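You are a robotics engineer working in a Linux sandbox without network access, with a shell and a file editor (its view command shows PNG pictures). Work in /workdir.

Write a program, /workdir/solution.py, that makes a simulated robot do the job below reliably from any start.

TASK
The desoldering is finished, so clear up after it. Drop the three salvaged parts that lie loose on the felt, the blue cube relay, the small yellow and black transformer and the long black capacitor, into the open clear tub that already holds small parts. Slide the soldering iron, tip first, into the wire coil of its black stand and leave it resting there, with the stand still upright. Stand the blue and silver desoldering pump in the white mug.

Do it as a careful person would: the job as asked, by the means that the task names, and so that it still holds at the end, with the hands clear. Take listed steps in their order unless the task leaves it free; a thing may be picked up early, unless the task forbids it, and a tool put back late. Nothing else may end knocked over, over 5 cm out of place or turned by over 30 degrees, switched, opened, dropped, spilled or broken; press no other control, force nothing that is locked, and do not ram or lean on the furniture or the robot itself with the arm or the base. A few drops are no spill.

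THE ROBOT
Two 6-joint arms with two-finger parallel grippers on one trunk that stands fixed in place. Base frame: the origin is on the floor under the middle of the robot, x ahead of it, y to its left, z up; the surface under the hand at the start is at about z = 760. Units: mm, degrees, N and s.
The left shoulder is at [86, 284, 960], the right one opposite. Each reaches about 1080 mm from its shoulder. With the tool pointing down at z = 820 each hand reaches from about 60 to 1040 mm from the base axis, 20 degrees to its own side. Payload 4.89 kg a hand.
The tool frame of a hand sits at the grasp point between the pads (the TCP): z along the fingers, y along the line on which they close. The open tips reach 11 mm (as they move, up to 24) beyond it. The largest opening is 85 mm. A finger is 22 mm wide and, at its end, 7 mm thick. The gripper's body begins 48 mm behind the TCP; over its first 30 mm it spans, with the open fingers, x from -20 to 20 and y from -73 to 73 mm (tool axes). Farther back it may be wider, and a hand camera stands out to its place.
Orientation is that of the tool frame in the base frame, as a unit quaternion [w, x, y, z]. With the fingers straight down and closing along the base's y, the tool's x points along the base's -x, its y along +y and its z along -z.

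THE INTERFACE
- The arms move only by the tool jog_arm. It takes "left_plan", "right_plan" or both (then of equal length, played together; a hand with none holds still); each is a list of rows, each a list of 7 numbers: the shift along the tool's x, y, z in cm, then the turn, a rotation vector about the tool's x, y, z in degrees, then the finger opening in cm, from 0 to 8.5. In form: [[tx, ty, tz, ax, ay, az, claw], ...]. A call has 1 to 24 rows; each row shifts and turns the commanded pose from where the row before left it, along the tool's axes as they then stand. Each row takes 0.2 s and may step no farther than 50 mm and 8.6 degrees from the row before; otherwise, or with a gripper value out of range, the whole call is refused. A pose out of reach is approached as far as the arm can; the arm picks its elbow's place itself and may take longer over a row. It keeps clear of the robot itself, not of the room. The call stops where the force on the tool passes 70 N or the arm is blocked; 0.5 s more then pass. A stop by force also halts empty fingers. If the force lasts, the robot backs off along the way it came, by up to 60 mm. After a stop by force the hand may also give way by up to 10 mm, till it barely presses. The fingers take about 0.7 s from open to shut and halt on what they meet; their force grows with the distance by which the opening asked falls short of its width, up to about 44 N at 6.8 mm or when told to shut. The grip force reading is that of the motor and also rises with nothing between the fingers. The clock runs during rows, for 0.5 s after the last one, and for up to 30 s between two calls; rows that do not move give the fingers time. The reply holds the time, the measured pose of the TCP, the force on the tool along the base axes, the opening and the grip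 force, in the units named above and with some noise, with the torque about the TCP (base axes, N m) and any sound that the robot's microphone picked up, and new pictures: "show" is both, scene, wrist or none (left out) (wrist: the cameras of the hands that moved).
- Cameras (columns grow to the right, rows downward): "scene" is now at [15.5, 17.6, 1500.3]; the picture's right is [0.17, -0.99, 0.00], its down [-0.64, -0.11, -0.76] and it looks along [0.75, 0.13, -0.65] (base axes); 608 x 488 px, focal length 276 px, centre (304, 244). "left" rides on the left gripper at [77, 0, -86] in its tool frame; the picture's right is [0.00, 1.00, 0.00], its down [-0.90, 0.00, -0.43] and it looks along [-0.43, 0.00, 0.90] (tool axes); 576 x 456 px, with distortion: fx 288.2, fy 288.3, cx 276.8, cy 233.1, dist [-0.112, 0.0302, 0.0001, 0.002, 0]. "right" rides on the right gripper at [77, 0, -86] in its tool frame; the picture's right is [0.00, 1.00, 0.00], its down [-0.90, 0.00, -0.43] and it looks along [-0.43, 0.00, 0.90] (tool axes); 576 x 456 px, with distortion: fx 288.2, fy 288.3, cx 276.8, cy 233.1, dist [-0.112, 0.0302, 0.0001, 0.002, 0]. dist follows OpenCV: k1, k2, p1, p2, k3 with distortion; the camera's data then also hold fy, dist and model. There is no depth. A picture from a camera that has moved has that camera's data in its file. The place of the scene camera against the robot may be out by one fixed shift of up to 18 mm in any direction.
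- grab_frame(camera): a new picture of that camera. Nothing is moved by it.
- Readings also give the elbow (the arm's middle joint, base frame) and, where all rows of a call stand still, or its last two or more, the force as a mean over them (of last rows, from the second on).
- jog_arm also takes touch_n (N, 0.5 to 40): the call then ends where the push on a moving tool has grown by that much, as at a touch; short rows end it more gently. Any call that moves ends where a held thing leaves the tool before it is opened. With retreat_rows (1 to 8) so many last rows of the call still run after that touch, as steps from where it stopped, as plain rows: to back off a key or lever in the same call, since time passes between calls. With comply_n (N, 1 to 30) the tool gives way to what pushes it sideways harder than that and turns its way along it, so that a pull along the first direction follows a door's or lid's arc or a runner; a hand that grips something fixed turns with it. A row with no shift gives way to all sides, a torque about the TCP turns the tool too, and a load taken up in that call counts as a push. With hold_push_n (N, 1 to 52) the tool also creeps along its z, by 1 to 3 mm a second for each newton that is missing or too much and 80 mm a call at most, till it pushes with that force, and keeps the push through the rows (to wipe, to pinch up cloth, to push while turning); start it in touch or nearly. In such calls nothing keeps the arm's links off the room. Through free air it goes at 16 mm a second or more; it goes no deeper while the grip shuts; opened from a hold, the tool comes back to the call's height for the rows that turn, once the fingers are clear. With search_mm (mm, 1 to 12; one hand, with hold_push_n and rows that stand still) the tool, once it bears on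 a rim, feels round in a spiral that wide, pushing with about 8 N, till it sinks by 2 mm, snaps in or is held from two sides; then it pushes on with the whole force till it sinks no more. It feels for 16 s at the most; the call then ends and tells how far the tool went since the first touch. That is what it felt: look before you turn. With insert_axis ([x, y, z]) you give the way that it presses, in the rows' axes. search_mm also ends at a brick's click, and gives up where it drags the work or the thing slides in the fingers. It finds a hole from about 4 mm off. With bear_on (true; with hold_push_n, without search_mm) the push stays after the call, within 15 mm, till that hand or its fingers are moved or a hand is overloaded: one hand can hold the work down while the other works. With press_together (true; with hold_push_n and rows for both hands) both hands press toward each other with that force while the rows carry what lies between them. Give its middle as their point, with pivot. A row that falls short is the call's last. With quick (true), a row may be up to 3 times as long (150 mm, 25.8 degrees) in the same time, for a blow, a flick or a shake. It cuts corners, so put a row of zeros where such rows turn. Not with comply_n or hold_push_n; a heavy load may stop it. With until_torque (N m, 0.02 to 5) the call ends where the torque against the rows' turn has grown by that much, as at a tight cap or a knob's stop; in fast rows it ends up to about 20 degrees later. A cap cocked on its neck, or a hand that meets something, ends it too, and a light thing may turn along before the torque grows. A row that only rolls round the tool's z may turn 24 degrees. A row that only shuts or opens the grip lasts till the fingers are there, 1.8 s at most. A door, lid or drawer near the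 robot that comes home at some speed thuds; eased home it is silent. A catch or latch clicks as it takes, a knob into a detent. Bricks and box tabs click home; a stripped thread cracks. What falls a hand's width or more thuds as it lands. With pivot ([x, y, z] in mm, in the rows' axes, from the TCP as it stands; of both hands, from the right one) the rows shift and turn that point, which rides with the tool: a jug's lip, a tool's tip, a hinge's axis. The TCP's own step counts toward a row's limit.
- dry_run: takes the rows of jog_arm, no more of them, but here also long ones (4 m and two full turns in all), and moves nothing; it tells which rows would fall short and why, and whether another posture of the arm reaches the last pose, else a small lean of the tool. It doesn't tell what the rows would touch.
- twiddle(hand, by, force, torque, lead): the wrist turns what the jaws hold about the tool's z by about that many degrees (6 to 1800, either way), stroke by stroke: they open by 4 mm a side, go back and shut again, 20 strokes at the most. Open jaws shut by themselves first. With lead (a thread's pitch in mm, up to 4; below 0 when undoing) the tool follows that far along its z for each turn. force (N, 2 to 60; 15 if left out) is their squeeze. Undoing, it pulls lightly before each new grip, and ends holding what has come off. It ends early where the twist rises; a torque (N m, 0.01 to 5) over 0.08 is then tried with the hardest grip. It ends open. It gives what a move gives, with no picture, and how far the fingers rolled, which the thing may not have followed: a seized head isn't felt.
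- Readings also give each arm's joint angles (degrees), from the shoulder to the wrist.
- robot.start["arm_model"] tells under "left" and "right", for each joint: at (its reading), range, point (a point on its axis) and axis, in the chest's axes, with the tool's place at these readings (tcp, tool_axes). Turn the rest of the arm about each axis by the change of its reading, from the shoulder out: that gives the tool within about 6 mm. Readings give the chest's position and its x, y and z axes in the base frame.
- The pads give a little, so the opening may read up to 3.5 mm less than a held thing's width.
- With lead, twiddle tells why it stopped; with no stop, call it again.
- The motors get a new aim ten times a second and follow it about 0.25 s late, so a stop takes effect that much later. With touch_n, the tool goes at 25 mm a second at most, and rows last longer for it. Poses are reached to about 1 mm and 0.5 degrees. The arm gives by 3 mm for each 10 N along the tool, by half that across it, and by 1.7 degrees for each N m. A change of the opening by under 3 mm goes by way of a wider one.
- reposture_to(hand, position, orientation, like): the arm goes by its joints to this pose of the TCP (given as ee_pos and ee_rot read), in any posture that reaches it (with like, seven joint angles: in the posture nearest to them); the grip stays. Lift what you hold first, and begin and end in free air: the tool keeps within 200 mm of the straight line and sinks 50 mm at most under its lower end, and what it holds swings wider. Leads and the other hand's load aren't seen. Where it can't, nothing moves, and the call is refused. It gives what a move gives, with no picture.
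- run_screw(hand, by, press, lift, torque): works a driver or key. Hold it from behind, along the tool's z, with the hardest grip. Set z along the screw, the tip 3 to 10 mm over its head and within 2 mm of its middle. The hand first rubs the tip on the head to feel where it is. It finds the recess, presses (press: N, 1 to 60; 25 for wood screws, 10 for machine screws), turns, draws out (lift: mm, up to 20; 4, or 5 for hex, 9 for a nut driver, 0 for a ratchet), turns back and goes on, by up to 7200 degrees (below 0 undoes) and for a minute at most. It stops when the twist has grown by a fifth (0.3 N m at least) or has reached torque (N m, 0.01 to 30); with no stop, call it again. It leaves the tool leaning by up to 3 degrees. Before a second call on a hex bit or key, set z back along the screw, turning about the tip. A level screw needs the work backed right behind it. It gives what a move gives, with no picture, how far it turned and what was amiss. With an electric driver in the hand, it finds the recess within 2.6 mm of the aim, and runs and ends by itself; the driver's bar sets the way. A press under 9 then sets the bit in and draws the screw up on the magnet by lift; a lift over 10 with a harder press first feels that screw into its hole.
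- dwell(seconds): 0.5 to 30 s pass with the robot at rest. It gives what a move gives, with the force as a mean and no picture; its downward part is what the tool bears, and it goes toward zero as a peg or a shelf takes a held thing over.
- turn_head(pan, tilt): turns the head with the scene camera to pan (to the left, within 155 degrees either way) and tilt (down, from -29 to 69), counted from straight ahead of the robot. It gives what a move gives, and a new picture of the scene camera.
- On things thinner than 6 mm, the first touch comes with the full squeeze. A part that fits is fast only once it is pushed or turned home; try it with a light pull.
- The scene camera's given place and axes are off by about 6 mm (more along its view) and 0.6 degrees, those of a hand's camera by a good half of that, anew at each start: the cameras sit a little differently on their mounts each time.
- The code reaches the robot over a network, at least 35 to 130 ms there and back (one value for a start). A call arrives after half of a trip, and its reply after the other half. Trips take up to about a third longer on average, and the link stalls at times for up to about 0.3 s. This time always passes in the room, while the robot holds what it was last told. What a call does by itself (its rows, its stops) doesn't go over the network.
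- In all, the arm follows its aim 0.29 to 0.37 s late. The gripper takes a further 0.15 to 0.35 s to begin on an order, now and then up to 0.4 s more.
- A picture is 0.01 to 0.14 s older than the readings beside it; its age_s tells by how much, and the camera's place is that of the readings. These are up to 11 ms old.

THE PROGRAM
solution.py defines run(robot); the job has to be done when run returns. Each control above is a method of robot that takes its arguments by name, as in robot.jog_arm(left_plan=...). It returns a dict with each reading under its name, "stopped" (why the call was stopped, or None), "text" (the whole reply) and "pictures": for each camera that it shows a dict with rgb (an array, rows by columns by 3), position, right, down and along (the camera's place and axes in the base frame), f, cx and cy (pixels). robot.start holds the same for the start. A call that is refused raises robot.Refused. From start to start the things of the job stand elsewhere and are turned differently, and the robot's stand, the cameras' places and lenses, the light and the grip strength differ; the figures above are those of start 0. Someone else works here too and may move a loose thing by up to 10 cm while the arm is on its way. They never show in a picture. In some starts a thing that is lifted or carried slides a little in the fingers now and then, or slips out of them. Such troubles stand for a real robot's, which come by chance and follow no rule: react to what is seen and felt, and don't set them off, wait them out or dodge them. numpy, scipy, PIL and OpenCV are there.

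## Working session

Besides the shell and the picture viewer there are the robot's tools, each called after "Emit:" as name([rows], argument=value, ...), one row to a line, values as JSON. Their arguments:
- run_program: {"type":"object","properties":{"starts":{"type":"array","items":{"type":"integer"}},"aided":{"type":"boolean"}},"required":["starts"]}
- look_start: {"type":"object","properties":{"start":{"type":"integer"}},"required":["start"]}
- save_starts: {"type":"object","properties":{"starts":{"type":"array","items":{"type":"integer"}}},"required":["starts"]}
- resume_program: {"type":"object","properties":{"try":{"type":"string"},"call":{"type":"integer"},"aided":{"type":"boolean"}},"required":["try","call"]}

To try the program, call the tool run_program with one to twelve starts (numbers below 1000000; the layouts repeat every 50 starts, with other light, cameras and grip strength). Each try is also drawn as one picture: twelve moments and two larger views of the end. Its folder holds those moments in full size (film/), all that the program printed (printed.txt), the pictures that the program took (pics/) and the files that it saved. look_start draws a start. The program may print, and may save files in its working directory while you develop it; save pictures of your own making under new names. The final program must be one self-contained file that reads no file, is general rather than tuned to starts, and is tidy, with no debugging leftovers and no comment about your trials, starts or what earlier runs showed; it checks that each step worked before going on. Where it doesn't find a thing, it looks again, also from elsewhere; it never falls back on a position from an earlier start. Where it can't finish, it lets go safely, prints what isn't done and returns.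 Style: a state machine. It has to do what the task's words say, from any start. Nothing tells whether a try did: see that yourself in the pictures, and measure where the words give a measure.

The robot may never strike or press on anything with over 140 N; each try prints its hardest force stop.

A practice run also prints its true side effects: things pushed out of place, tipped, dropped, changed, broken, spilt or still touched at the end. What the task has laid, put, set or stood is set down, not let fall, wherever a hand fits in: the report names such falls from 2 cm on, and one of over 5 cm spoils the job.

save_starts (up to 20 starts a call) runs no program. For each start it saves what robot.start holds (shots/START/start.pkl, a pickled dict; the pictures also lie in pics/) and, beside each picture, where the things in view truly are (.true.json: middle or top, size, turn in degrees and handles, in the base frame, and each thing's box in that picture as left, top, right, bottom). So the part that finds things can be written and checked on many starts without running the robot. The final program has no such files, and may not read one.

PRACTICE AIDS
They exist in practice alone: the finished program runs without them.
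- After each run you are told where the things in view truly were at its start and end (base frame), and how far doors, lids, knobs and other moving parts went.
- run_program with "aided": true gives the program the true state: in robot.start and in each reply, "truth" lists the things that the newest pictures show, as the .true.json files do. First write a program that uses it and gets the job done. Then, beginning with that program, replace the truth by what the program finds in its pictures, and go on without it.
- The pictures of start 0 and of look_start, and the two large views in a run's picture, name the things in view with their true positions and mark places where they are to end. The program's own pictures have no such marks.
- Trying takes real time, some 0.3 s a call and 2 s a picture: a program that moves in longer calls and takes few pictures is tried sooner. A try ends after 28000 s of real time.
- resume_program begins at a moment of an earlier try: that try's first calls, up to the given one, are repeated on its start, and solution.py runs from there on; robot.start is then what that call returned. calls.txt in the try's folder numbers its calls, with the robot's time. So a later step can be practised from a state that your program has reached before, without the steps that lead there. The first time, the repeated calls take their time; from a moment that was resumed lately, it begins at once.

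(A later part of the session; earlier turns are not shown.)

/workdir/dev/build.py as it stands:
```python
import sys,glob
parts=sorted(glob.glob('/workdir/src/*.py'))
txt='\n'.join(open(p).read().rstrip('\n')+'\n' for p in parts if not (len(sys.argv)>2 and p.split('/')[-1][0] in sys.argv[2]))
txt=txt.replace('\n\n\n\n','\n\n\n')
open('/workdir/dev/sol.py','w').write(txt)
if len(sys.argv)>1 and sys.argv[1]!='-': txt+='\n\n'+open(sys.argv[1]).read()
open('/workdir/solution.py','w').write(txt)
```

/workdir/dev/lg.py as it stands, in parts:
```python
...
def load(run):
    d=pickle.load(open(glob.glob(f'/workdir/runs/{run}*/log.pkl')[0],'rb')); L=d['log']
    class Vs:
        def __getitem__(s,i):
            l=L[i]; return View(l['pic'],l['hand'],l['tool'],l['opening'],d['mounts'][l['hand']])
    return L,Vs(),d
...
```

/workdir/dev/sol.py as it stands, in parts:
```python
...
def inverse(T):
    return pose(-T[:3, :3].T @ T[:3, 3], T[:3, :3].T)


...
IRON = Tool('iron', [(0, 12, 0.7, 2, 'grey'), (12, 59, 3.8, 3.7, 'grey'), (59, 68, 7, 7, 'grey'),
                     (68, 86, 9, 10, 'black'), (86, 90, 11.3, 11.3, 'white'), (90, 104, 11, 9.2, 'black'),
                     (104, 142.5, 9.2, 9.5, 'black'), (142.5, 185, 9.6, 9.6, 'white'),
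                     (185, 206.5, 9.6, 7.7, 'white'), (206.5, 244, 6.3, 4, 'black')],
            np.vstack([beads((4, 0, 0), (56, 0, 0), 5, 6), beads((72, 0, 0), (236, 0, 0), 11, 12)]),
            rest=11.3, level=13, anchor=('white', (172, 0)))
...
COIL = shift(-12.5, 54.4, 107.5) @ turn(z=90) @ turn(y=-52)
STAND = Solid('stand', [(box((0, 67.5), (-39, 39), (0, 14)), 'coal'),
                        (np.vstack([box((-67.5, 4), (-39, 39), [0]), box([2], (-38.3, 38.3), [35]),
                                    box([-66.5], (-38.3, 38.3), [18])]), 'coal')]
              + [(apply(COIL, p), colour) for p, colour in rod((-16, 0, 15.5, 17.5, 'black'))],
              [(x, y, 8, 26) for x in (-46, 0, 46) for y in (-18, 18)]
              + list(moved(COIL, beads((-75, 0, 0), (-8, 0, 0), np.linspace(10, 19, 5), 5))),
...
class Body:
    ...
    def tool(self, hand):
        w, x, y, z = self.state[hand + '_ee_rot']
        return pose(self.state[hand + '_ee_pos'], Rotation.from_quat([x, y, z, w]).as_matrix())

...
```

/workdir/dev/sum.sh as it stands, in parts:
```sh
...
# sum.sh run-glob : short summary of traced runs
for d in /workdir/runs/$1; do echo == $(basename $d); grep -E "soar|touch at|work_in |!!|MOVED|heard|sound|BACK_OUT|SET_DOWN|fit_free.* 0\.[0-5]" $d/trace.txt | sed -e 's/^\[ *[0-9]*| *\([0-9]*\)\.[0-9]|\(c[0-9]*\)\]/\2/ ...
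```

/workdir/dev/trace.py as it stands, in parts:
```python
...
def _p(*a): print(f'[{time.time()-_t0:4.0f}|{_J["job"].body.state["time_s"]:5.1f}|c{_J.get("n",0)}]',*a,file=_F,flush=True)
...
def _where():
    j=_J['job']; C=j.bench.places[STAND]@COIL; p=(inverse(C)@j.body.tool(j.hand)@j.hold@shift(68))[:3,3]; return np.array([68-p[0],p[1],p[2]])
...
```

View /workdir/runs/050_start30/film.png

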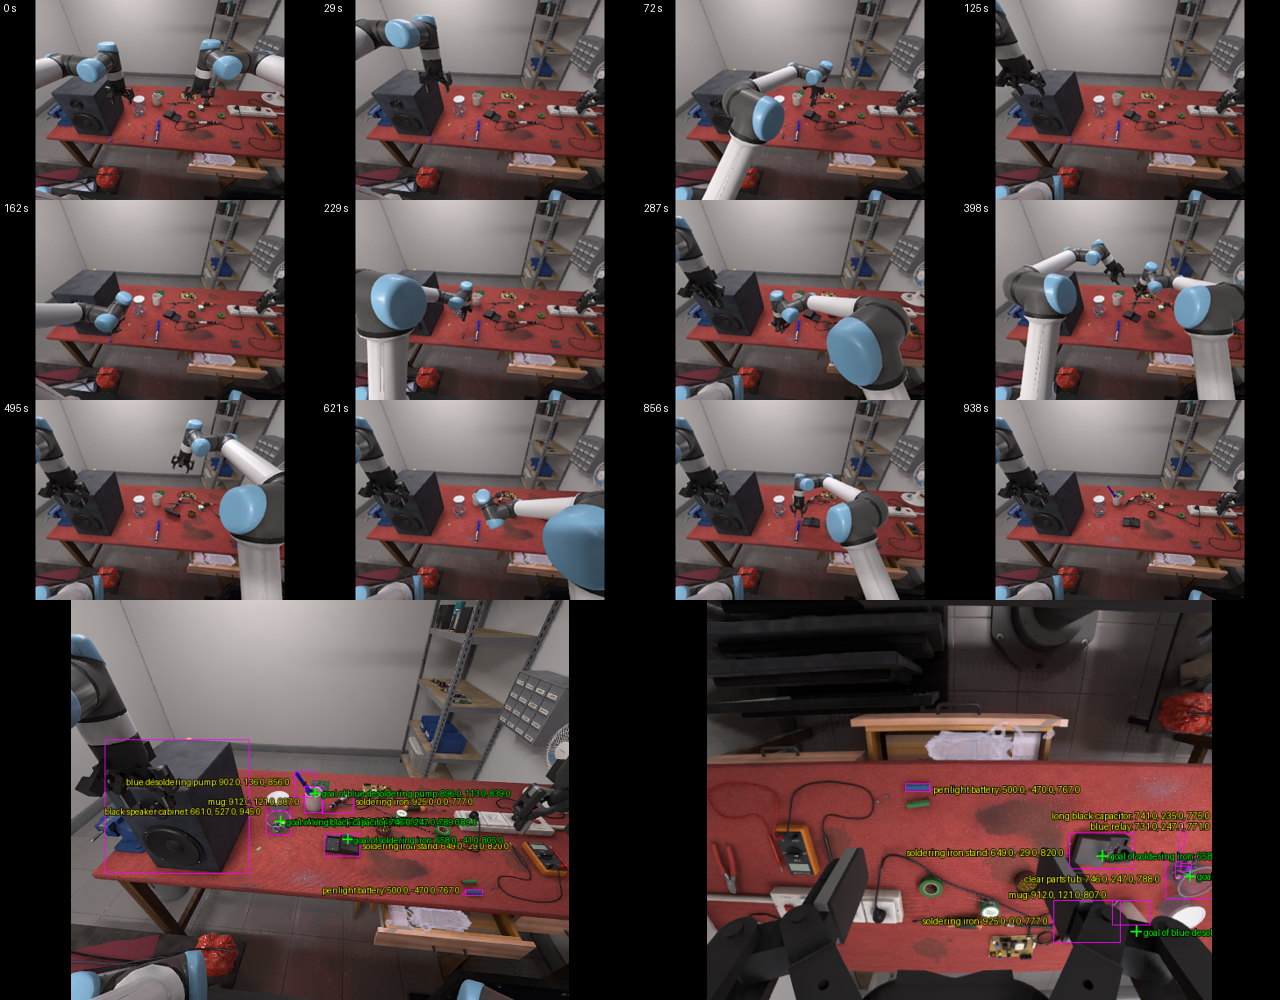

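```bash
cd /workdir && sed -n 200,225p runs/050_start30/calls.txt | tr '\n' ';'; ls runs/050_start30/pics | grep png | tr '\n' ' '; echo; for s in 31 32 33 34 35 36 37 38 39; do python - <<E
import re
L=[l.split() for l in open('runs/050_start$s/calls.txt') if l[0].isdigit()]
t=[float(l[1]) for l in L]; d=[round(b-a,1) for a,b in zip(t,t[1:])]
best=cur=0
for x in d:
    cur=cur+1 if 1.75<=x<=2.15 else 0; best=max(best,cur)
print($s,best,end='; ')
E
done
```

```text
200 458.7 s jog_arm;201 460.6 s jog_arm;202 462.5 s jog_arm;203 464.4 s jog_arm;204 466.3 s jog_arm;205 468.1 s jog_arm;206 470.1 s jog_arm;207 471.9 s jog_arm;208 473.9 s jog_arm;209 475.8 s jog_arm;210 477.4 s jog_arm;211 479.1 s jog_arm;212 479.2 s grab_frame;213 479.3 s grab_frame;214 484.0 s jog_arm;215 485.5 s jog_arm;216 488.2 s jog_arm;217 494.6 s jog_arm;218 497.8 s jog_arm;219 497.9 s grab_frame;220 503.2 s jog_arm;221 503.2 s grab_frame;222 510.2 s jog_arm;223 510.2 s grab_frame;224 521.0 s jog_arm;225 525.6 s jog_arm;000_left.png 000_right.png 000_scene.png 003_left.png 004_right.png 007_left.png 009_right.png 013_left.png 018_left.png 023_right.png 028_right.png 035_left.png 039_left.png 043_right.png 047_right.png 056_left.png 063_left.png 070_left.png 074_left.png 076_left.png 084_left.png 091_left.png 096_left.png 101_left.png 104_left.png 106_left.png 114_left.png 121_left.png 126_right.png 131_right.png 134_right.png 136_right.png 144_right.png 151_right.png 155_right.png 160_right.png 163_right.png 165_right.png 179_right.png 180_left.png 183_right.png 184_left.png 249_right.png 250_left.png 257_right.png 259_right.png 261_right.png 265_left.png 267_left.png 269_left.png 276_right.png 278_right.png 280_right.png 284_left.png 286_left.png 288_left.png 293_right.png 295_right.png 299_right.png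 305_right.png 308_right.png 315_right.png 317_right.png 319_right.png 322_left.png 324_left.png 329_right.png 331_right.png 336_right.png 339_right.png 341_right.png 355_right.png 356_left.png 362_right.png 368_right.png 369_left.png 380_right.png 384_right.png 386_right.png 389_right.png 392_right.png 395_right.png 399_right.png 403_right.png 405_right.png 415_right.png 416_left.png 422_right.png 423_left.png 429_right.png 431_right.png 434_right.png 
31 14; 32 10; 33 23; 34 14; 35 4; 36 4; 37 5; 38 8; 39 5; 
```

```bash
cd /workdir && python - <<'E'
import cv2,numpy as np
P='runs/050_start30/pics/'
ims=[cv2.imread(P+n+'.png') for n in ('183_right','184_left','249_right','250_left','257_right','259_right')]
cv2.imwrite('view/a.png',np.vstack([np.hstack(ims[:2]),np.hstack(ims[2:4]),np.hstack(ims[4:])]))
E
```

```text
(no output)
```

View /workdir/view/a.png

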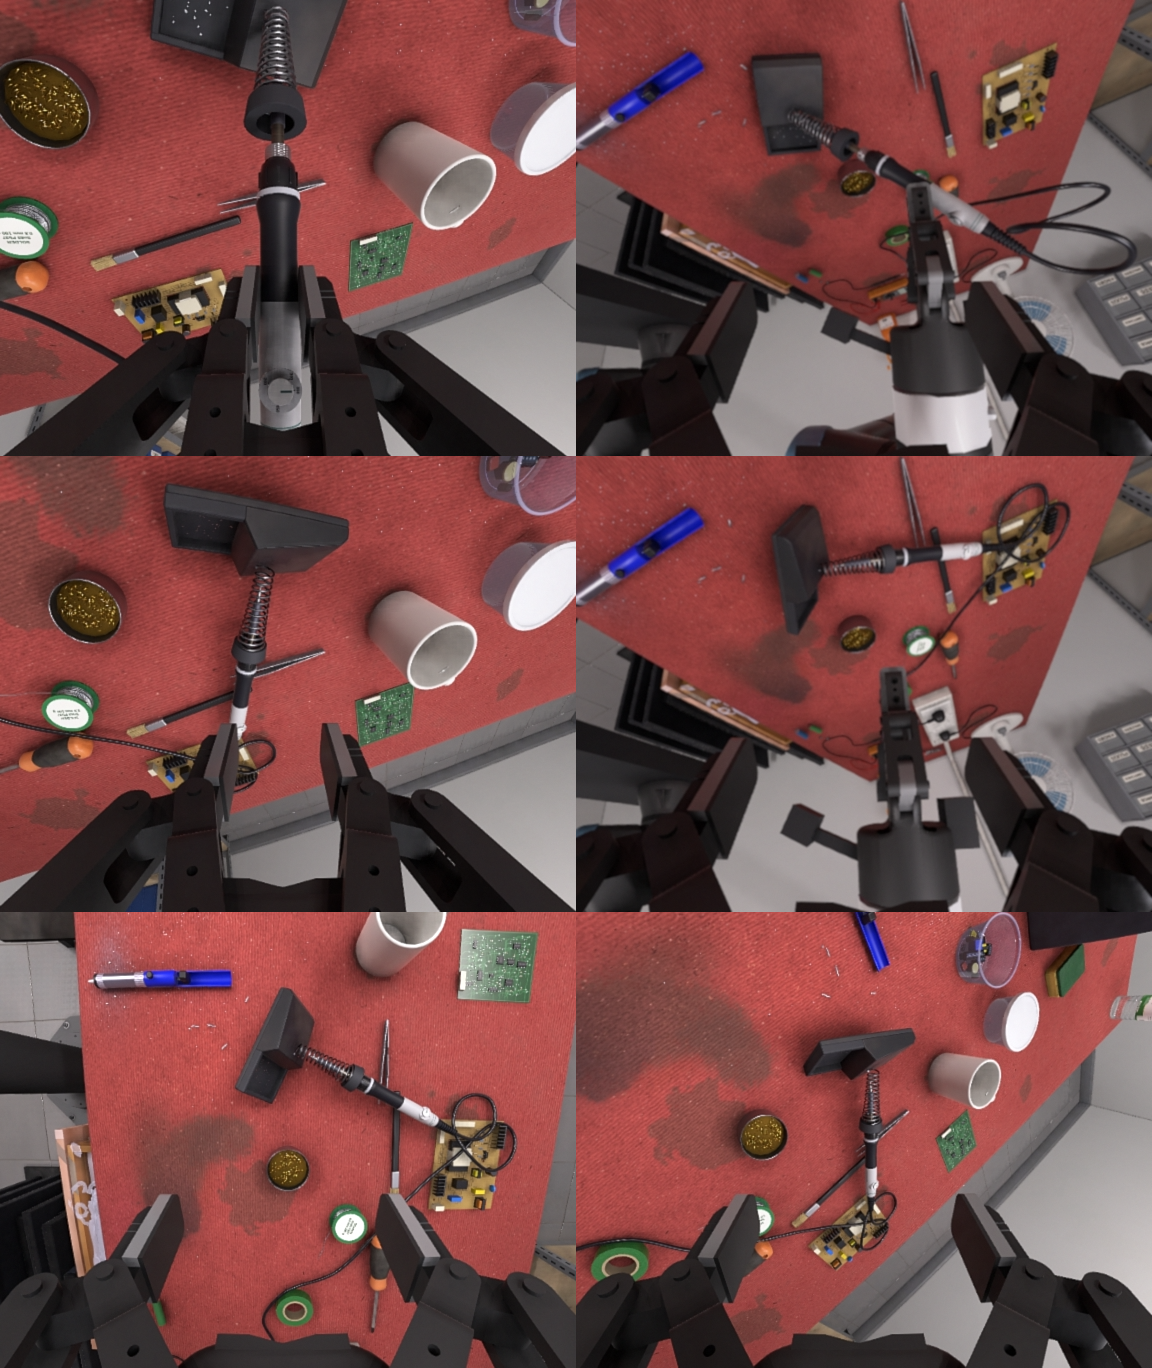

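```bash
cd /workdir && cat > dev/hook.py <<'E'
import os
_S=int(os.getcwd().split('start')[-1]); _C=collections.Counter()
def _patch(cls,name):
    def deco(f):
        old=getattr(cls,name)
        @functools.wraps(old)
        def g(s,*a,**k): return f(old,s,*a,**k)
        setattr(cls,name,g)
    return deco
job.chores=[c for c in job.chores if c.thing is IRON]
_D=[]
def _tr(n):
    t=_T.get(n,{}); return np.array([*t.get('centre',[0,0,0]),t.get('yaw',0),t.get('tilt',0)],int)
def _log(tag,look=True):
    b=job.body; h=job.hand; st=b.state; C=job.bench.places[STAND]@COIL; R=C[:3,:3]
    if look: job.robot.grab_frame(camera=job.watchers[-1])
    I=inverse(C)@b.tool(h)@(job.hold if job.hold is not None else np.eye(4))
    rv=Rotation.from_matrix(I[:3,:3]).as_rotvec(degrees=True)
    _p('W',tag,_where() if job.hold is not None else '','roll',round(rv[0]),'F',R.T@np.array(st[h+'_contact_force']),'M',(R.T@np.array(st[h+'_ft_torque'])*100).round(),'stand',_tr('soldering iron stand'),'iron',_tr('soldering iron')[:3])
@_patch(Body,'jog')
def _(old,s,h,poses,**k):
    o=old(s,h,poses,**k)
    if 'hold_push_n' in k: _C['n']+=1; _log(_C['n'],_C['n']%2)
    return o
@_patch(Job,'release')
def _(old,s):
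    _log('pre'); o=old(s); _log('post'); return o
@_patch(Job,'verify')
def _(old,s):
    try: old(s)
    finally: _log('end'); raise _Stop
E
python dev/build.py dev/trace.py
```

```text
(no output)
```

Emit:
run_program(starts=[30,80,33,83], aided=true)

```text
start 30: the program ran to its end; ended at 290 s after 106 calls; force stops 0; side effects: stand tipped; stand was pushed out of place; picture: runs/051_start30/film.png
truly, at the start (base frame, mm): small yellow transformer middle [620.0, 180.0, 768.0], turned -90.0 degrees; clear parts tub middle [746.0, 247.0, 788.0], turned -62.0 degrees; blue relay middle [462.0, 387.0, 767.0], turned -94.0 degrees; long black capacitor middle [520.0, 170.0, 766.0], turned -90.0 degrees; soldering iron middle [690.0, -330.0, 771.0], turned 96.0 degrees; iron stand coil top [746.0, -27.0, 803.0], turned -117.0 degrees; blue desoldering pump middle [579.0, 71.0, 770.0], turned -1.0 degrees; mug middle [912.0, 121.0, 807.0], turned 27.0 degrees; soldering iron stand middle [749.0, -42.0, 818.0], turned -117.0 degrees; black speaker cabinet middle [661.0, 527.0, 945.0], turned -90.0 degrees; rosin lump middle [618.0, 300.0, 764.0], turned -90.0 degrees; desoldering pump release button middle [574.0, 71.0, 784.0], slid to -0.0 (shut 0.0, open 3.0); soldering iron heat dial middle [684.0, -273.0, 780.0], turned to 150.0 degrees (shut 0.0, open 250.0); soldering iron cord middle [663.0, -300.0, 767.0]; desoldering pump plunger middle [615.0, 70.0, 774.0], slid to 45.0 (shut 0.0, open 48.0); small yellow capacitor middle [719.0, 253.0, 766.0], turned -55.0 degrees
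truly, at the end (base frame, mm): small yellow transformer middle [620.0, 180.0, 768.0], turned -90.0 degrees; clear parts tub middle [746.0, 247.0, 788.0], turned -62.0 degrees; blue relay middle [462.0, 387.0, 767.0], turned -94.0 degrees; long black capacitor middle [520.0, 170.0, 766.0], turned -90.0 degrees; soldering iron middle [899.0, -108.0, 799.0], turned -28.0 degrees; iron stand coil top [795.0, -53.0, 812.0], turned -118.0 degrees; blue desoldering pump middle [579.0, 71.0, 770.0], turned -1.0 degrees; mug middle [912.0, 121.0, 807.0], turned 27.0 degrees; soldering iron stand middle [806.0, -72.0, 812.0], turned -118.0 degrees; desoldering pump plunger middle [615.0, 70.0, 774.0], slid to 45.0 (shut 0.0, open 48.0); desoldering pump release button middle [574.0, 71.0, 784.0], slid to -0.0 (shut 0.0, open 3.0); pale yellow disc capacitor middle [760.0, 230.0, 776.0], turned -43.0 degrees; red film capacitor middle [750.0, 217.0, 767.0], turned 8.0 degrees; dark grey inductor middle [759.0, 229.0, 769.0], turned -62.0 degrees; small black capacitor middle [725.0, 245.0, 769.0], turned -66.0 degrees; dark green capacitor middle [774.0, 234.0, 770.0], turned -62.0 degrees
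truly, parts that move: desoldering pump release button slides from 0 (shut) to 3 (open) mm: -0 at the start, -0 to -0 on the way, -0 at the end; soldering iron heat dial turns from 0 (shut) to 250 (open) degrees: 150 at the start, 150 to 150 on the way, 150 at the end; desoldering pump plunger slides from 0 (shut) to 48 (open) mm: 45 at the start, 45 to 45 on the way, 45 at the end; brass wool slides from 0 (shut) to 14 (open) mm: -0 at the start, -0 to -0 on the way, -0 at the end; tweezers leg turns from 0 (shut) to 5 (open) degrees: -0 at the start, -0 to -0 on the way, -0 at the end; left bench drawer slides from 0 (shut) to 320 (open) mm: 92 at the start, 92 to 92 on the way, 92 at the end

start 80: the program ran to its end; ended at 230 s after 89 calls; force stops 0; side effects: none; picture: runs/051_start80/film.png
truly, at the start (base frame, mm): small yellow transformer middle [620.0, 180.0, 768.0], turned -90.0 degrees; clear parts tub middle [746.0, 247.0, 788.0], turned -62.0 degrees; blue relay middle [462.0, 387.0, 767.0], turned -94.0 degrees; long black capacitor middle [520.0, 170.0, 766.0], turned -90.0 degrees; soldering iron middle [690.0, -330.0, 771.0], turned 96.0 degrees; iron stand coil top [746.0, -27.0, 803.0], turned -117.0 degrees; blue desoldering pump middle [579.0, 71.0, 770.0], turned -1.0 degrees; mug middle [912.0, 121.0, 807.0], turned 27.0 degrees; soldering iron stand middle [749.0, -42.0, 818.0], turned -117.0 degrees; black speaker cabinet middle [661.0, 527.0, 945.0], turned -90.0 degrees; soldering iron heat dial middle [684.0, -273.0, 780.0], turned to 150.0 degrees (shut 0.0, open 250.0); soldering iron cord middle [663.0, -300.0, 767.0]; brass wool middle [765.0, -200.0, 781.0], slid to -0.0 (shut 0.0, open 14.0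); rosin lump middle [618.0, 300.0, 764.0], turned -90.0 degrees; desoldering pump release button middle [574.0, 71.0, 784.0], slid to -0.0 (shut 0.0, open 3.0); brass wool tip cleaner middle [765.0, -200.0, 775.0], turned -90.0 degrees
truly, at the end (base frame, mm): small yellow transformer middle [620.0, 180.0, 768.0], turned -90.0 degrees; clear parts tub middle [746.0, 247.0, 788.0], turned -62.0 degrees; blue relay middle [462.0, 387.0, 767.0], turned -94.0 degrees; long black capacitor middle [520.0, 170.0, 766.0], turned -90.0 degrees; soldering iron middle [813.0, -62.0, 894.0], turned -27.0 degrees; iron stand coil top [745.0, -27.0, 803.0], turned -117.0 degrees; blue desoldering pump middle [579.0, 71.0, 770.0], turned -1.0 degrees; mug middle [912.0, 121.0, 807.0], turned 27.0 degrees; soldering iron stand middle [749.0, -42.0, 818.0], turned -117.0 degrees; soldering iron heat dial middle [839.0, -80.0, 943.0], turned to 150.0 degrees (shut 0.0, open 250.0); soldering iron cord middle [870.0, -248.0, 889.0]; black speaker cabinet middle [661.0, 527.0, 945.0], turned -90.0 degrees; brass wool middle [765.0, -200.0, 781.0], slid to -0.0 (shut 0.0, open 14.0); brass wool tip cleaner middle [765.0, -200.0, 775.0], turned -90.0 degrees; tweezers leg middle [902.0, -37.0, 764.0], turned to -0.0 degrees (shut 0.0, open 5.0); steel tweezers middle [908.0, -45.0, 764.0], turned -90.0 degrees
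truly, parts that move: soldering iron heat dial turns from 0 (shut) to 250 (open) degrees: 150 at the start, 150 to 150 on the way, 150 at the end; brass wool slides from 0 (shut) to 14 (open) mm: -0 at the start, -0 to -0 on the way, -0 at the end; desoldering pump release button slides from 0 (shut) to 3 (open) mm: -0 at the start, -0 to -0 on the way, -0 at the end; desoldering pump plunger slides from 0 (shut) to 48 (open) mm: 45 at the start, 45 to 45 on the way, 45 at the end; tweezers leg turns from 0 (shut) to 5 (open) degrees: -0 at the start, -0 to -0 on the way, -0 at the end; left bench drawer slides from 0 (shut) to 320 (open) mm: 92 at the start, 92 to 92 on the way, 92 at the end

start 33: the program ran to its end; ended at 276 s after 122 calls; force stops 0; side effects: none; picture: runs/051_start33/film.png
truly, at the start (base frame, mm): small yellow transformer middle [620.0, 130.0, 768.0], turned -90.0 degrees; clear parts tub middle [730.0, 155.0, 788.0], turned -17.0 degrees; blue relay middle [667.0, 262.0, 767.0], turned 112.0 degrees; long black capacitor middle [520.0, 120.0, 766.0], turned -90.0 degrees; soldering iron middle [580.0, -244.0, 771.0], turned 16.0 degrees; iron stand coil top [746.0, -77.0, 803.0], turned -117.0 degrees; blue desoldering pump middle [579.0, 21.0, 770.0], turned -1.0 degrees; mug middle [907.0, 88.0, 807.0], turned -39.0 degrees; soldering iron stand middle [749.0, -92.0, 818.0], turned -117.0 degrees; black speaker cabinet middle [661.0, 477.0, 945.0], turned -90.0 degrees; soldering iron heat dial middle [635.0, -228.0, 780.0], turned to 150.0 degrees (shut 0.0, open 250.0); desoldering pump release button middle [574.0, 21.0, 784.0], slid to -0.0 (shut 0.0, open 3.0); desoldering pump plunger middle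 [615.0, 20.0, 774.0], slid to 45.0 (shut 0.0, open 48.0); brass wool middle [765.0, -250.0, 781.0], slid to -0.0 (shut 0.0, open 14.0); brass wool tip cleaner middle [765.0, -250.0, 775.0], turned -90.0 degrees; soldering iron cord middle [656.0, -402.0, 785.0]
truly, at the end (base frame, mm): small yellow transformer middle [620.0, 130.0, 768.0], turned -90.0 degrees; clear parts tub middle [730.0, 155.0, 788.0], turned -17.0 degrees; blue relay middle [667.0, 262.0, 767.0], turned 112.0 degrees; long black capacitor middle [520.0, 120.0, 766.0], turned -90.0 degrees; soldering iron middle [819.0, -121.0, 903.0], turned -32.0 degrees; iron stand coil top [739.0, -74.0, 803.0], turned -117.0 degrees; blue desoldering pump middle [579.0, 21.0, 770.0], turned -1.0 degrees; mug middle [907.0, 88.0, 807.0], turned -39.0 degrees; soldering iron stand middle [743.0, -90.0, 818.0], turned -117.0 degrees; soldering iron heat dial middle [847.0, -150.0, 945.0], turned to 150.0 degrees (shut 0.0, open 250.0); black speaker cabinet middle [661.0, 477.0, 945.0], turned -90.0 degrees; brass wool middle [765.0, -250.0, 781.0], slid to -0.0 (shut 0.0, open 14.0); soldering iron cord middle [800.0, -362.0, 827.0]; tweezers leg middle [902.0, -87.0, 764.0], turned to -0.0 degrees (shut 0.0, open 5.0); steel tweezers middle [908.0, -95.0, 764.0], turned -90.0 degrees; brass wool tip cleaner middle [765.0, -250.0, 775.0], turned -90.0 degrees
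truly, parts that move: soldering iron heat dial turns from 0 (shut) to 250 (open) degrees: 150 at the start, 150 to 150 on the way, 150 at the end; desoldering pump release button slides from 0 (shut) to 3 (open) mm: -0 at the start, -0 to -0 on the way, -0 at the end; desoldering pump plunger slides from 0 (shut) to 48 (open) mm: 45 at the start, 45 to 45 on the way, 45 at the end; brass wool slides from 0 (shut) to 14 (open) mm: -0 at the start, -0 to -0 on the way, -0 at the end; tweezers leg turns from 0 (shut) to 5 (open) degrees: -0 at the start, -0 to -0 on the way, -0 at the end; left bench drawer slides from 0 (shut) to 320 (open) mm: 92 at the start, 92 to 92 on the way, 92 at the end

start 83: the program ran to its end; ended at 285 s after 135 calls; force stops 0; side effects: none; picture: runs/051_start83/film.png
truly, at the start (base frame, mm): small yellow transformer middle [620.0, 130.0, 768.0], turned -90.0 degrees; clear parts tub middle [730.0, 155.0, 788.0], turned -17.0 degrees; blue relay middle [667.0, 262.0, 767.0], turned 112.0 degrees; long black capacitor middle [520.0, 120.0, 766.0], turned -90.0 degrees; soldering iron middle [581.0, -244.0, 771.0], turned 16.0 degrees; iron stand coil top [746.0, -77.0, 803.0], turned -117.0 degrees; blue desoldering pump middle [579.0, 21.0, 770.0], turned -1.0 degrees; mug middle [907.0, 88.0, 807.0], turned -39.0 degrees; soldering iron stand middle [749.0, -92.0, 818.0], turned -117.0 degrees; black speaker cabinet middle [661.0, 478.0, 945.0], turned -90.0 degrees; soldering iron heat dial middle [635.0, -228.0, 780.0], turned to 150.0 degrees (shut 0.0, open 250.0); rosin lump middle [618.0, 250.0, 764.0], turned -90.0 degrees; desoldering pump release button middle [574.0, 21.0, 784.0],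 slid to -0.0 (shut 0.0, open 3.0); desoldering pump plunger middle [615.0, 20.0, 774.0], slid to 45.0 (shut 0.0, open 48.0); black capacitor middle [712.0, 178.0, 770.0], turned 109.0 degrees; dark purple capacitor middle [734.0, 163.0, 770.0], turned 33.0 degrees
truly, at the end (base frame, mm): small yellow transformer middle [620.0, 130.0, 768.0], turned -90.0 degrees; clear parts tub middle [730.0, 155.0, 788.0], turned -17.0 degrees; blue relay middle [667.0, 262.0, 767.0], turned 112.0 degrees; long black capacitor middle [520.0, 120.0, 766.0], turned -90.0 degrees; soldering iron middle [813.0, -110.0, 899.0], turned -28.0 degrees; iron stand coil top [742.0, -75.0, 803.0], turned -115.0 degrees; blue desoldering pump middle [579.0, 21.0, 770.0], turned -1.0 degrees; mug middle [907.0, 88.0, 807.0], turned -39.0 degrees; soldering iron stand middle [746.0, -90.0, 818.0], turned -115.0 degrees; soldering iron heat dial middle [838.0, -128.0, 948.0], turned to 150.0 degrees (shut 0.0, open 250.0); black speaker cabinet middle [661.0, 478.0, 945.0], turned -90.0 degrees; soldering iron cord middle [792.0, -354.0, 835.0]; brass wool middle [765.0, -250.0, 781.0], slid to -0.0 (shut 0.0, open 14.0); tweezers leg middle [902.0, -86.0, 764.0], turned to -0.0 degrees (shut 0.0, open 5.0); steel tweezers middle [908.0, -95.0, 764.0], turned -90.0 degrees; brass wool tip cleaner middle [765.0, -250.0, 775.0], turned -90.0 degrees
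truly, parts that move: soldering iron heat dial turns from 0 (shut) to 250 (open) degrees: 150 at the start, 150 to 150 on the way, 150 at the end; desoldering pump release button slides from 0 (shut) to 3 (open) mm: -0 at the start, -0 to -0 on the way, -0 at the end; desoldering pump plunger slides from 0 (shut) to 48 (open) mm: 45 at the start, 45 to 45 on the way, 45 at the end; brass wool slides from 0 (shut) to 14 (open) mm: -0 at the start, -0 to -0 on the way, -0 at the end; tweezers leg turns from 0 (shut) to 5 (open) degrees: -0 at the start, -0 to -0 on the way, -0 at the end; left bench drawer slides from 0 (shut) to 320 (open) mm: 92 at the start, 92 to 92 on the way, 92 at the end
```

```bash
cd /workdir && for s in 30 80 33; do echo == $s; grep -E "\] W |measure_hold|stand at|touch at|carry seat|best_grip" runs/051_start$s/trace.txt | sed -e 's/^\[[^]]*\]//' -e 's/  */ /g' | awk '!/^ W [0-9]/ || $2%2==1' | cut -c1-150 | tail -n +3; done
```

```text
== 30
 best_grip right [ 686.6 -304.8 787.5] yaw -84 pitch 42 roll 0
 carry seat [818.2 -71.6 941.9] z [ 2.4 1.9 -9.5]
 measure_hold tip [ 97.8 0. 112. ] axis [-40.] err [ 0.1 -0.1 0. -0.2] tilt 54
 stand at err [ 0.4 -0.8 0.1] tilt 0
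 measure_hold tip [ 97.2 0. 112. ] axis [-40.] err [ 0.4 -0. -0.1 0.1] tilt 56
 stand at err [ 0.2 -0.9 0.6] tilt 0
 touch at [70.4 -0.3 -0.7]
 W 1 [74. -1.1 -0.7] roll 23 F [-0.2 0.7 0. ] M [-0. 7. -6.] stand [ 749 -43 818 -117 0] iron [816 -63 904]
 W 3 [79.8 -1. -0.7] roll 23 F [-0. 2.1 1. ] M [ 1. 13. -6.] stand [ 750 -43 818 -117 0] iron [813 -62 899]
 W 5 [81.9 -1.2 -0.7] roll 23 F [ 0.6 0.8 -0.3] M [ -1. 4. -10.] stand [ 750 -43 818 -118 0] iron [812 -61 898]
 W pre [81.9 -1.2 -0.7] roll 23 F [ 0.6 0.8 -0.3] M [ -1. 4. -10.] stand [ 750 -43 818 -118 0] iron [812 -61 898]
 W post roll 10 F [ 0.5 -0.3 -0.3] M [ 2. -2. 1.] stand [ 806 -72 812 -118 60] iron [ 899 -108 799]
 W end roll -120 F [-0.1 0.4 -0.2] M [-2. 2. 0.] stand [ 806 -72 812 -118 60] iron [ 899 -108 799]
== 80
 best_grip right [ 686.7 -304.8 787.5] yaw -84 pitch 42 roll 0
 carry seat [816.7 -70.7 941. ] z [ 2.4 2. -9.5]
 measure_hold tip [ 95.1 0. 112.6] axis [-41.5] err [-0.1 -0. 0.2 -1.4] tilt 54
 stand at err [-0.1 -0.6 0.2] tilt 0
 measure_hold tip [ 97.1 0. 112.6] axis [-40.3] err [-0.6 -0.1 -1.4 -0. ] tilt 54
 stand at err [-0.2 -0.8 0.3] tilt 0
 touch at [72.6 0.1 0. ]
 W 1 [77.5 -0.4 -0.4] roll 22 F [-0.8 1.3 -1.1] M [ 1. 3. -4.] stand [ 749 -42 818 -117 0] iron [815 -62 902]
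 W 3 [85.1 -0.3 -0.1] roll 22 F [ 3.7 -0.7 -0.2] M [-9. -2. 2.] stand [ 749 -42 818 -117 0] iron [811 -60 896]
 W pre [85.2 -0.4 -0. ] roll 22 F [1.3 0.1 0.2] M [-8. 1. -1.] stand [ 749 -42 818 -117 0] iron [811 -60 896]
 W post roll 11 F [ 0.4 -0.1 -0.5] M [ 3. 1. -1.] stand [ 749 -42 818 -117 0] iron [813 -62 894]
 W end roll 11 F [-0.3 0.5 -0.1] M [-1. -0. 0.] stand [ 749 -42 818 -117 0] iron [813 -62 894]
== 33
 best_grip right [ 605. -236.8 787.5] yaw -164 pitch 42 roll 0
 carry seat [ 821.7 -122.1 938. ] z [ 2.4 2. -9.5]
 measure_hold tip [ 99.8 0. 107.9] axis [-41.4] err [-1.2 0.3 -0.6 0. ] tilt 61
 stand at err [ 0.4 -0.6 0.3] tilt 0
 measure_hold tip [ 99.8 0. 107.9] axis [-41.4] err [-1.4 -0.1 -0.6 0.2] tilt 61
 stand at err [ 0.1 -0.4 0.3] tilt 0
 touch at [67.8 0.9 0.3]
 W 1 [67.8 0.7 0.2] roll 23 F [ 3.2 -0. 0.9] M [ 3. 2. -8.] stand [ 749 -92 818 -117 0] iron [ 822 -113 909]
 W 3 [68.1 1.3 -0.1] roll 22 F [ 1.3 0.7 -1.2] M [-1. -4. -9.] stand [ 749 -92 818 -117 0] iron [ 822 -113 909]
 W 5 [68.5 -1.1 0.3] roll 23 F [2.2 0.5 1.4] M [ 3. 5. -5.] stand [ 748 -92 818 -117 0] iron [ 820 -115 909]
 W 7 [68.8 2.3 -0.9] roll 24 F [-0.5 -0.7 -0.4] M [1. 2. 4.] stand [ 748 -91 818 -116 0] iron [ 823 -112 908]
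 W 9 [69.7 1.9 1.5] roll 22 F [ 1.1 -0.4 -0.1] M [1. 0. 1.] stand [ 747 -90 818 -116 0] iron [ 820 -111 909]
 W 11 [70.2 -0.4 1.5] roll 18 F [ 2. -0.7 -1. ] M [ 3. -2. 2.] stand [ 746 -90 818 -116 0] iron [ 819 -113 908]
 W 13 [70.1 -0.5 -1. ] roll 22 F [ 1.5 -1.3 2.2] M [-2. 15. 1.] stand [ 746 -90 818 -117 0] iron [ 821 -114 907]
 W 15 [70.4 1.8 -1.7] roll 30 F [ 1.1 -0.5 -0.1] M [-3. 11. 5.] stand [ 746 -89 818 -116 0] iron [ 822 -112 906]
 W 17 [70.8 4.5 0.5] roll 22 F [0.3 0.7 0.5] M [ 1. -1. -1.] stand [ 746 -89 818 -116 0] iron [ 821 -110 907]
 W 19 [72.1 1.9 3.1] roll 12 F [2.9 0.1 1.2] M [-3. -5. -7.] stand [ 744 -88 818 -116 0] iron [ 817 -111 908]
 W 21 [72.7 -1.3 3.2] roll 23 F [2.8 1.3 1.2] M [ 6. 9. -6.] stand [ 743 -87 818 -116 0] iron [ 815 -113 908]
 W 23 [72.1 -2.2 -0.1] roll 35 F [0.2 0. 3.2] M [ 1. 16. -6.] stand [ 743 -89 818 -117 0] iron [ 818 -115 906]
 W 25 [72. -0.4 -3.1] roll 22 F [0.8 0.1 0.9] M [ 1. 7. -8.] stand [ 742 -90 818 -117 0] iron [ 820 -114 905]
 W pre [70.2 0.7 -2.5] roll 22 F [ 0.2 -1.2 0.6] M [ -1. -14. 3.] stand [ 744 -90 819 -117 2] iron [ 827 -116 901]
 W post roll 8 F [0. 0. 0.] M [-2. 0. -3.] stand [ 743 -90 818 -117 0] iron [ 819 -121 903]
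 W end roll 8 F [-0.4 -0.7 -0. ] M [-0. 2. -3.] stand [ 743 -90 818 -117 0] iron [ 819 -121 903]
```

```bash
cd /workdir; python - <<'E'
import pickle,cv2,numpy as np
rows=[]
for r in ('051_start30','051_start80','051_start33'):
    L=pickle.load(open(f'runs/{r}/log.pkl','rb'))['log']
    W=[l for l in L if l['hand']=='left' and l['tag'] in('work_in','release','verify','lower')]
    pick=[W[0],W[-1]]
    print([(l['call'],l['tag']) for l in W][-5:])
    rows.append(np.hstack([l['pic']['rgb'][:380,:,::-1] for l in pick]))
cv2.imwrite('view/a.png',np.vstack(rows))
E
```

```text
[(84, 'verify'), (101, 'verify'), (103, 'verify'), (105, 'verify'), (106, 'verify')]
[(75, 'work_in'), (77, 'work_in'), (80, 'release'), (82, 'verify'), (89, 'verify')]
[(108, 'work_in'), (111, 'work_in'), (114, 'release'), (116, 'verify'), (122, 'verify')]
```

View /workdir/view/a.png

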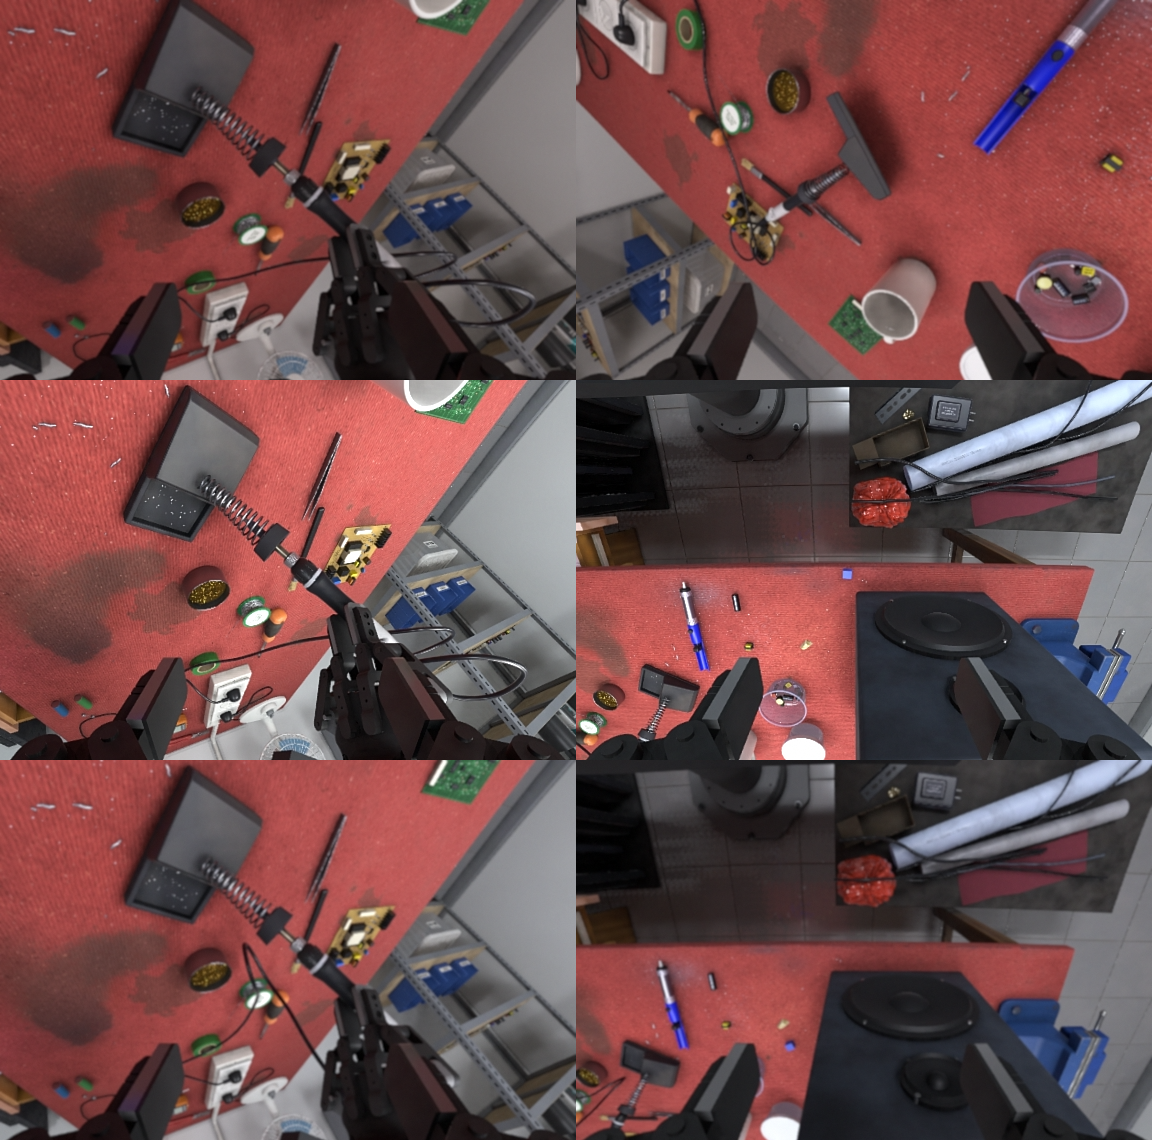

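```bash
cd /workdir; ls; ls src dev; wc -l src/*
```

```text
dev
pics
runs
shots
solution.py
src
start0
view
dev:
__pycache__
_x.py
bat.py
build.py
cam.py
crop.py
ed.py
final_v1.py
hm.py
hook.py
hook_cord.py
hook_faults.py
hook_var.py
kin.py
last.py
lg.py
m0.pkl
m1.pkl
m6.pkl
maps.py
mem.py
mont.py
mv.py
pd.py
plan.py
press.py
rows.npy
rows0.npy
rows1.npy
rows6.npy
sh.py
sol.py
sum.sh
survey_run.py
t1.py
t10.py
t11.py
t12.py
t13.py
t14.py
t15.py
t16.py
t17.py
t18.py
t19.py
t2.py
t20.py
t21.py
t22.py
t23.py
t24.py
t25.py
t26.py
t3.py
t30.py
t31.py
t32.py
t33.py
t34.py
t35.py
t36.py
t4.py
t40.py
t41.py
t5.py
t6.py
t7.py
t8.py
t9.py
tab.py
tr.sh
trace.py
x.sh
x1.py
x2.py
x3.py
x4.py
x5.py
xb.py

src:
a_base.py
b_arm.py
c_view.py
d_things.py
e_robot.py
f_bench.py
g_chores.py
h_job.py
  127 src/a_base.py
  166 src/b_arm.py
  153 src/c_view.py
  345 src/d_things.py
  230 src/e_robot.py
  181 src/f_bench.py
  142 src/g_chores.py
  396 src/h_job.py
 1740 total
```

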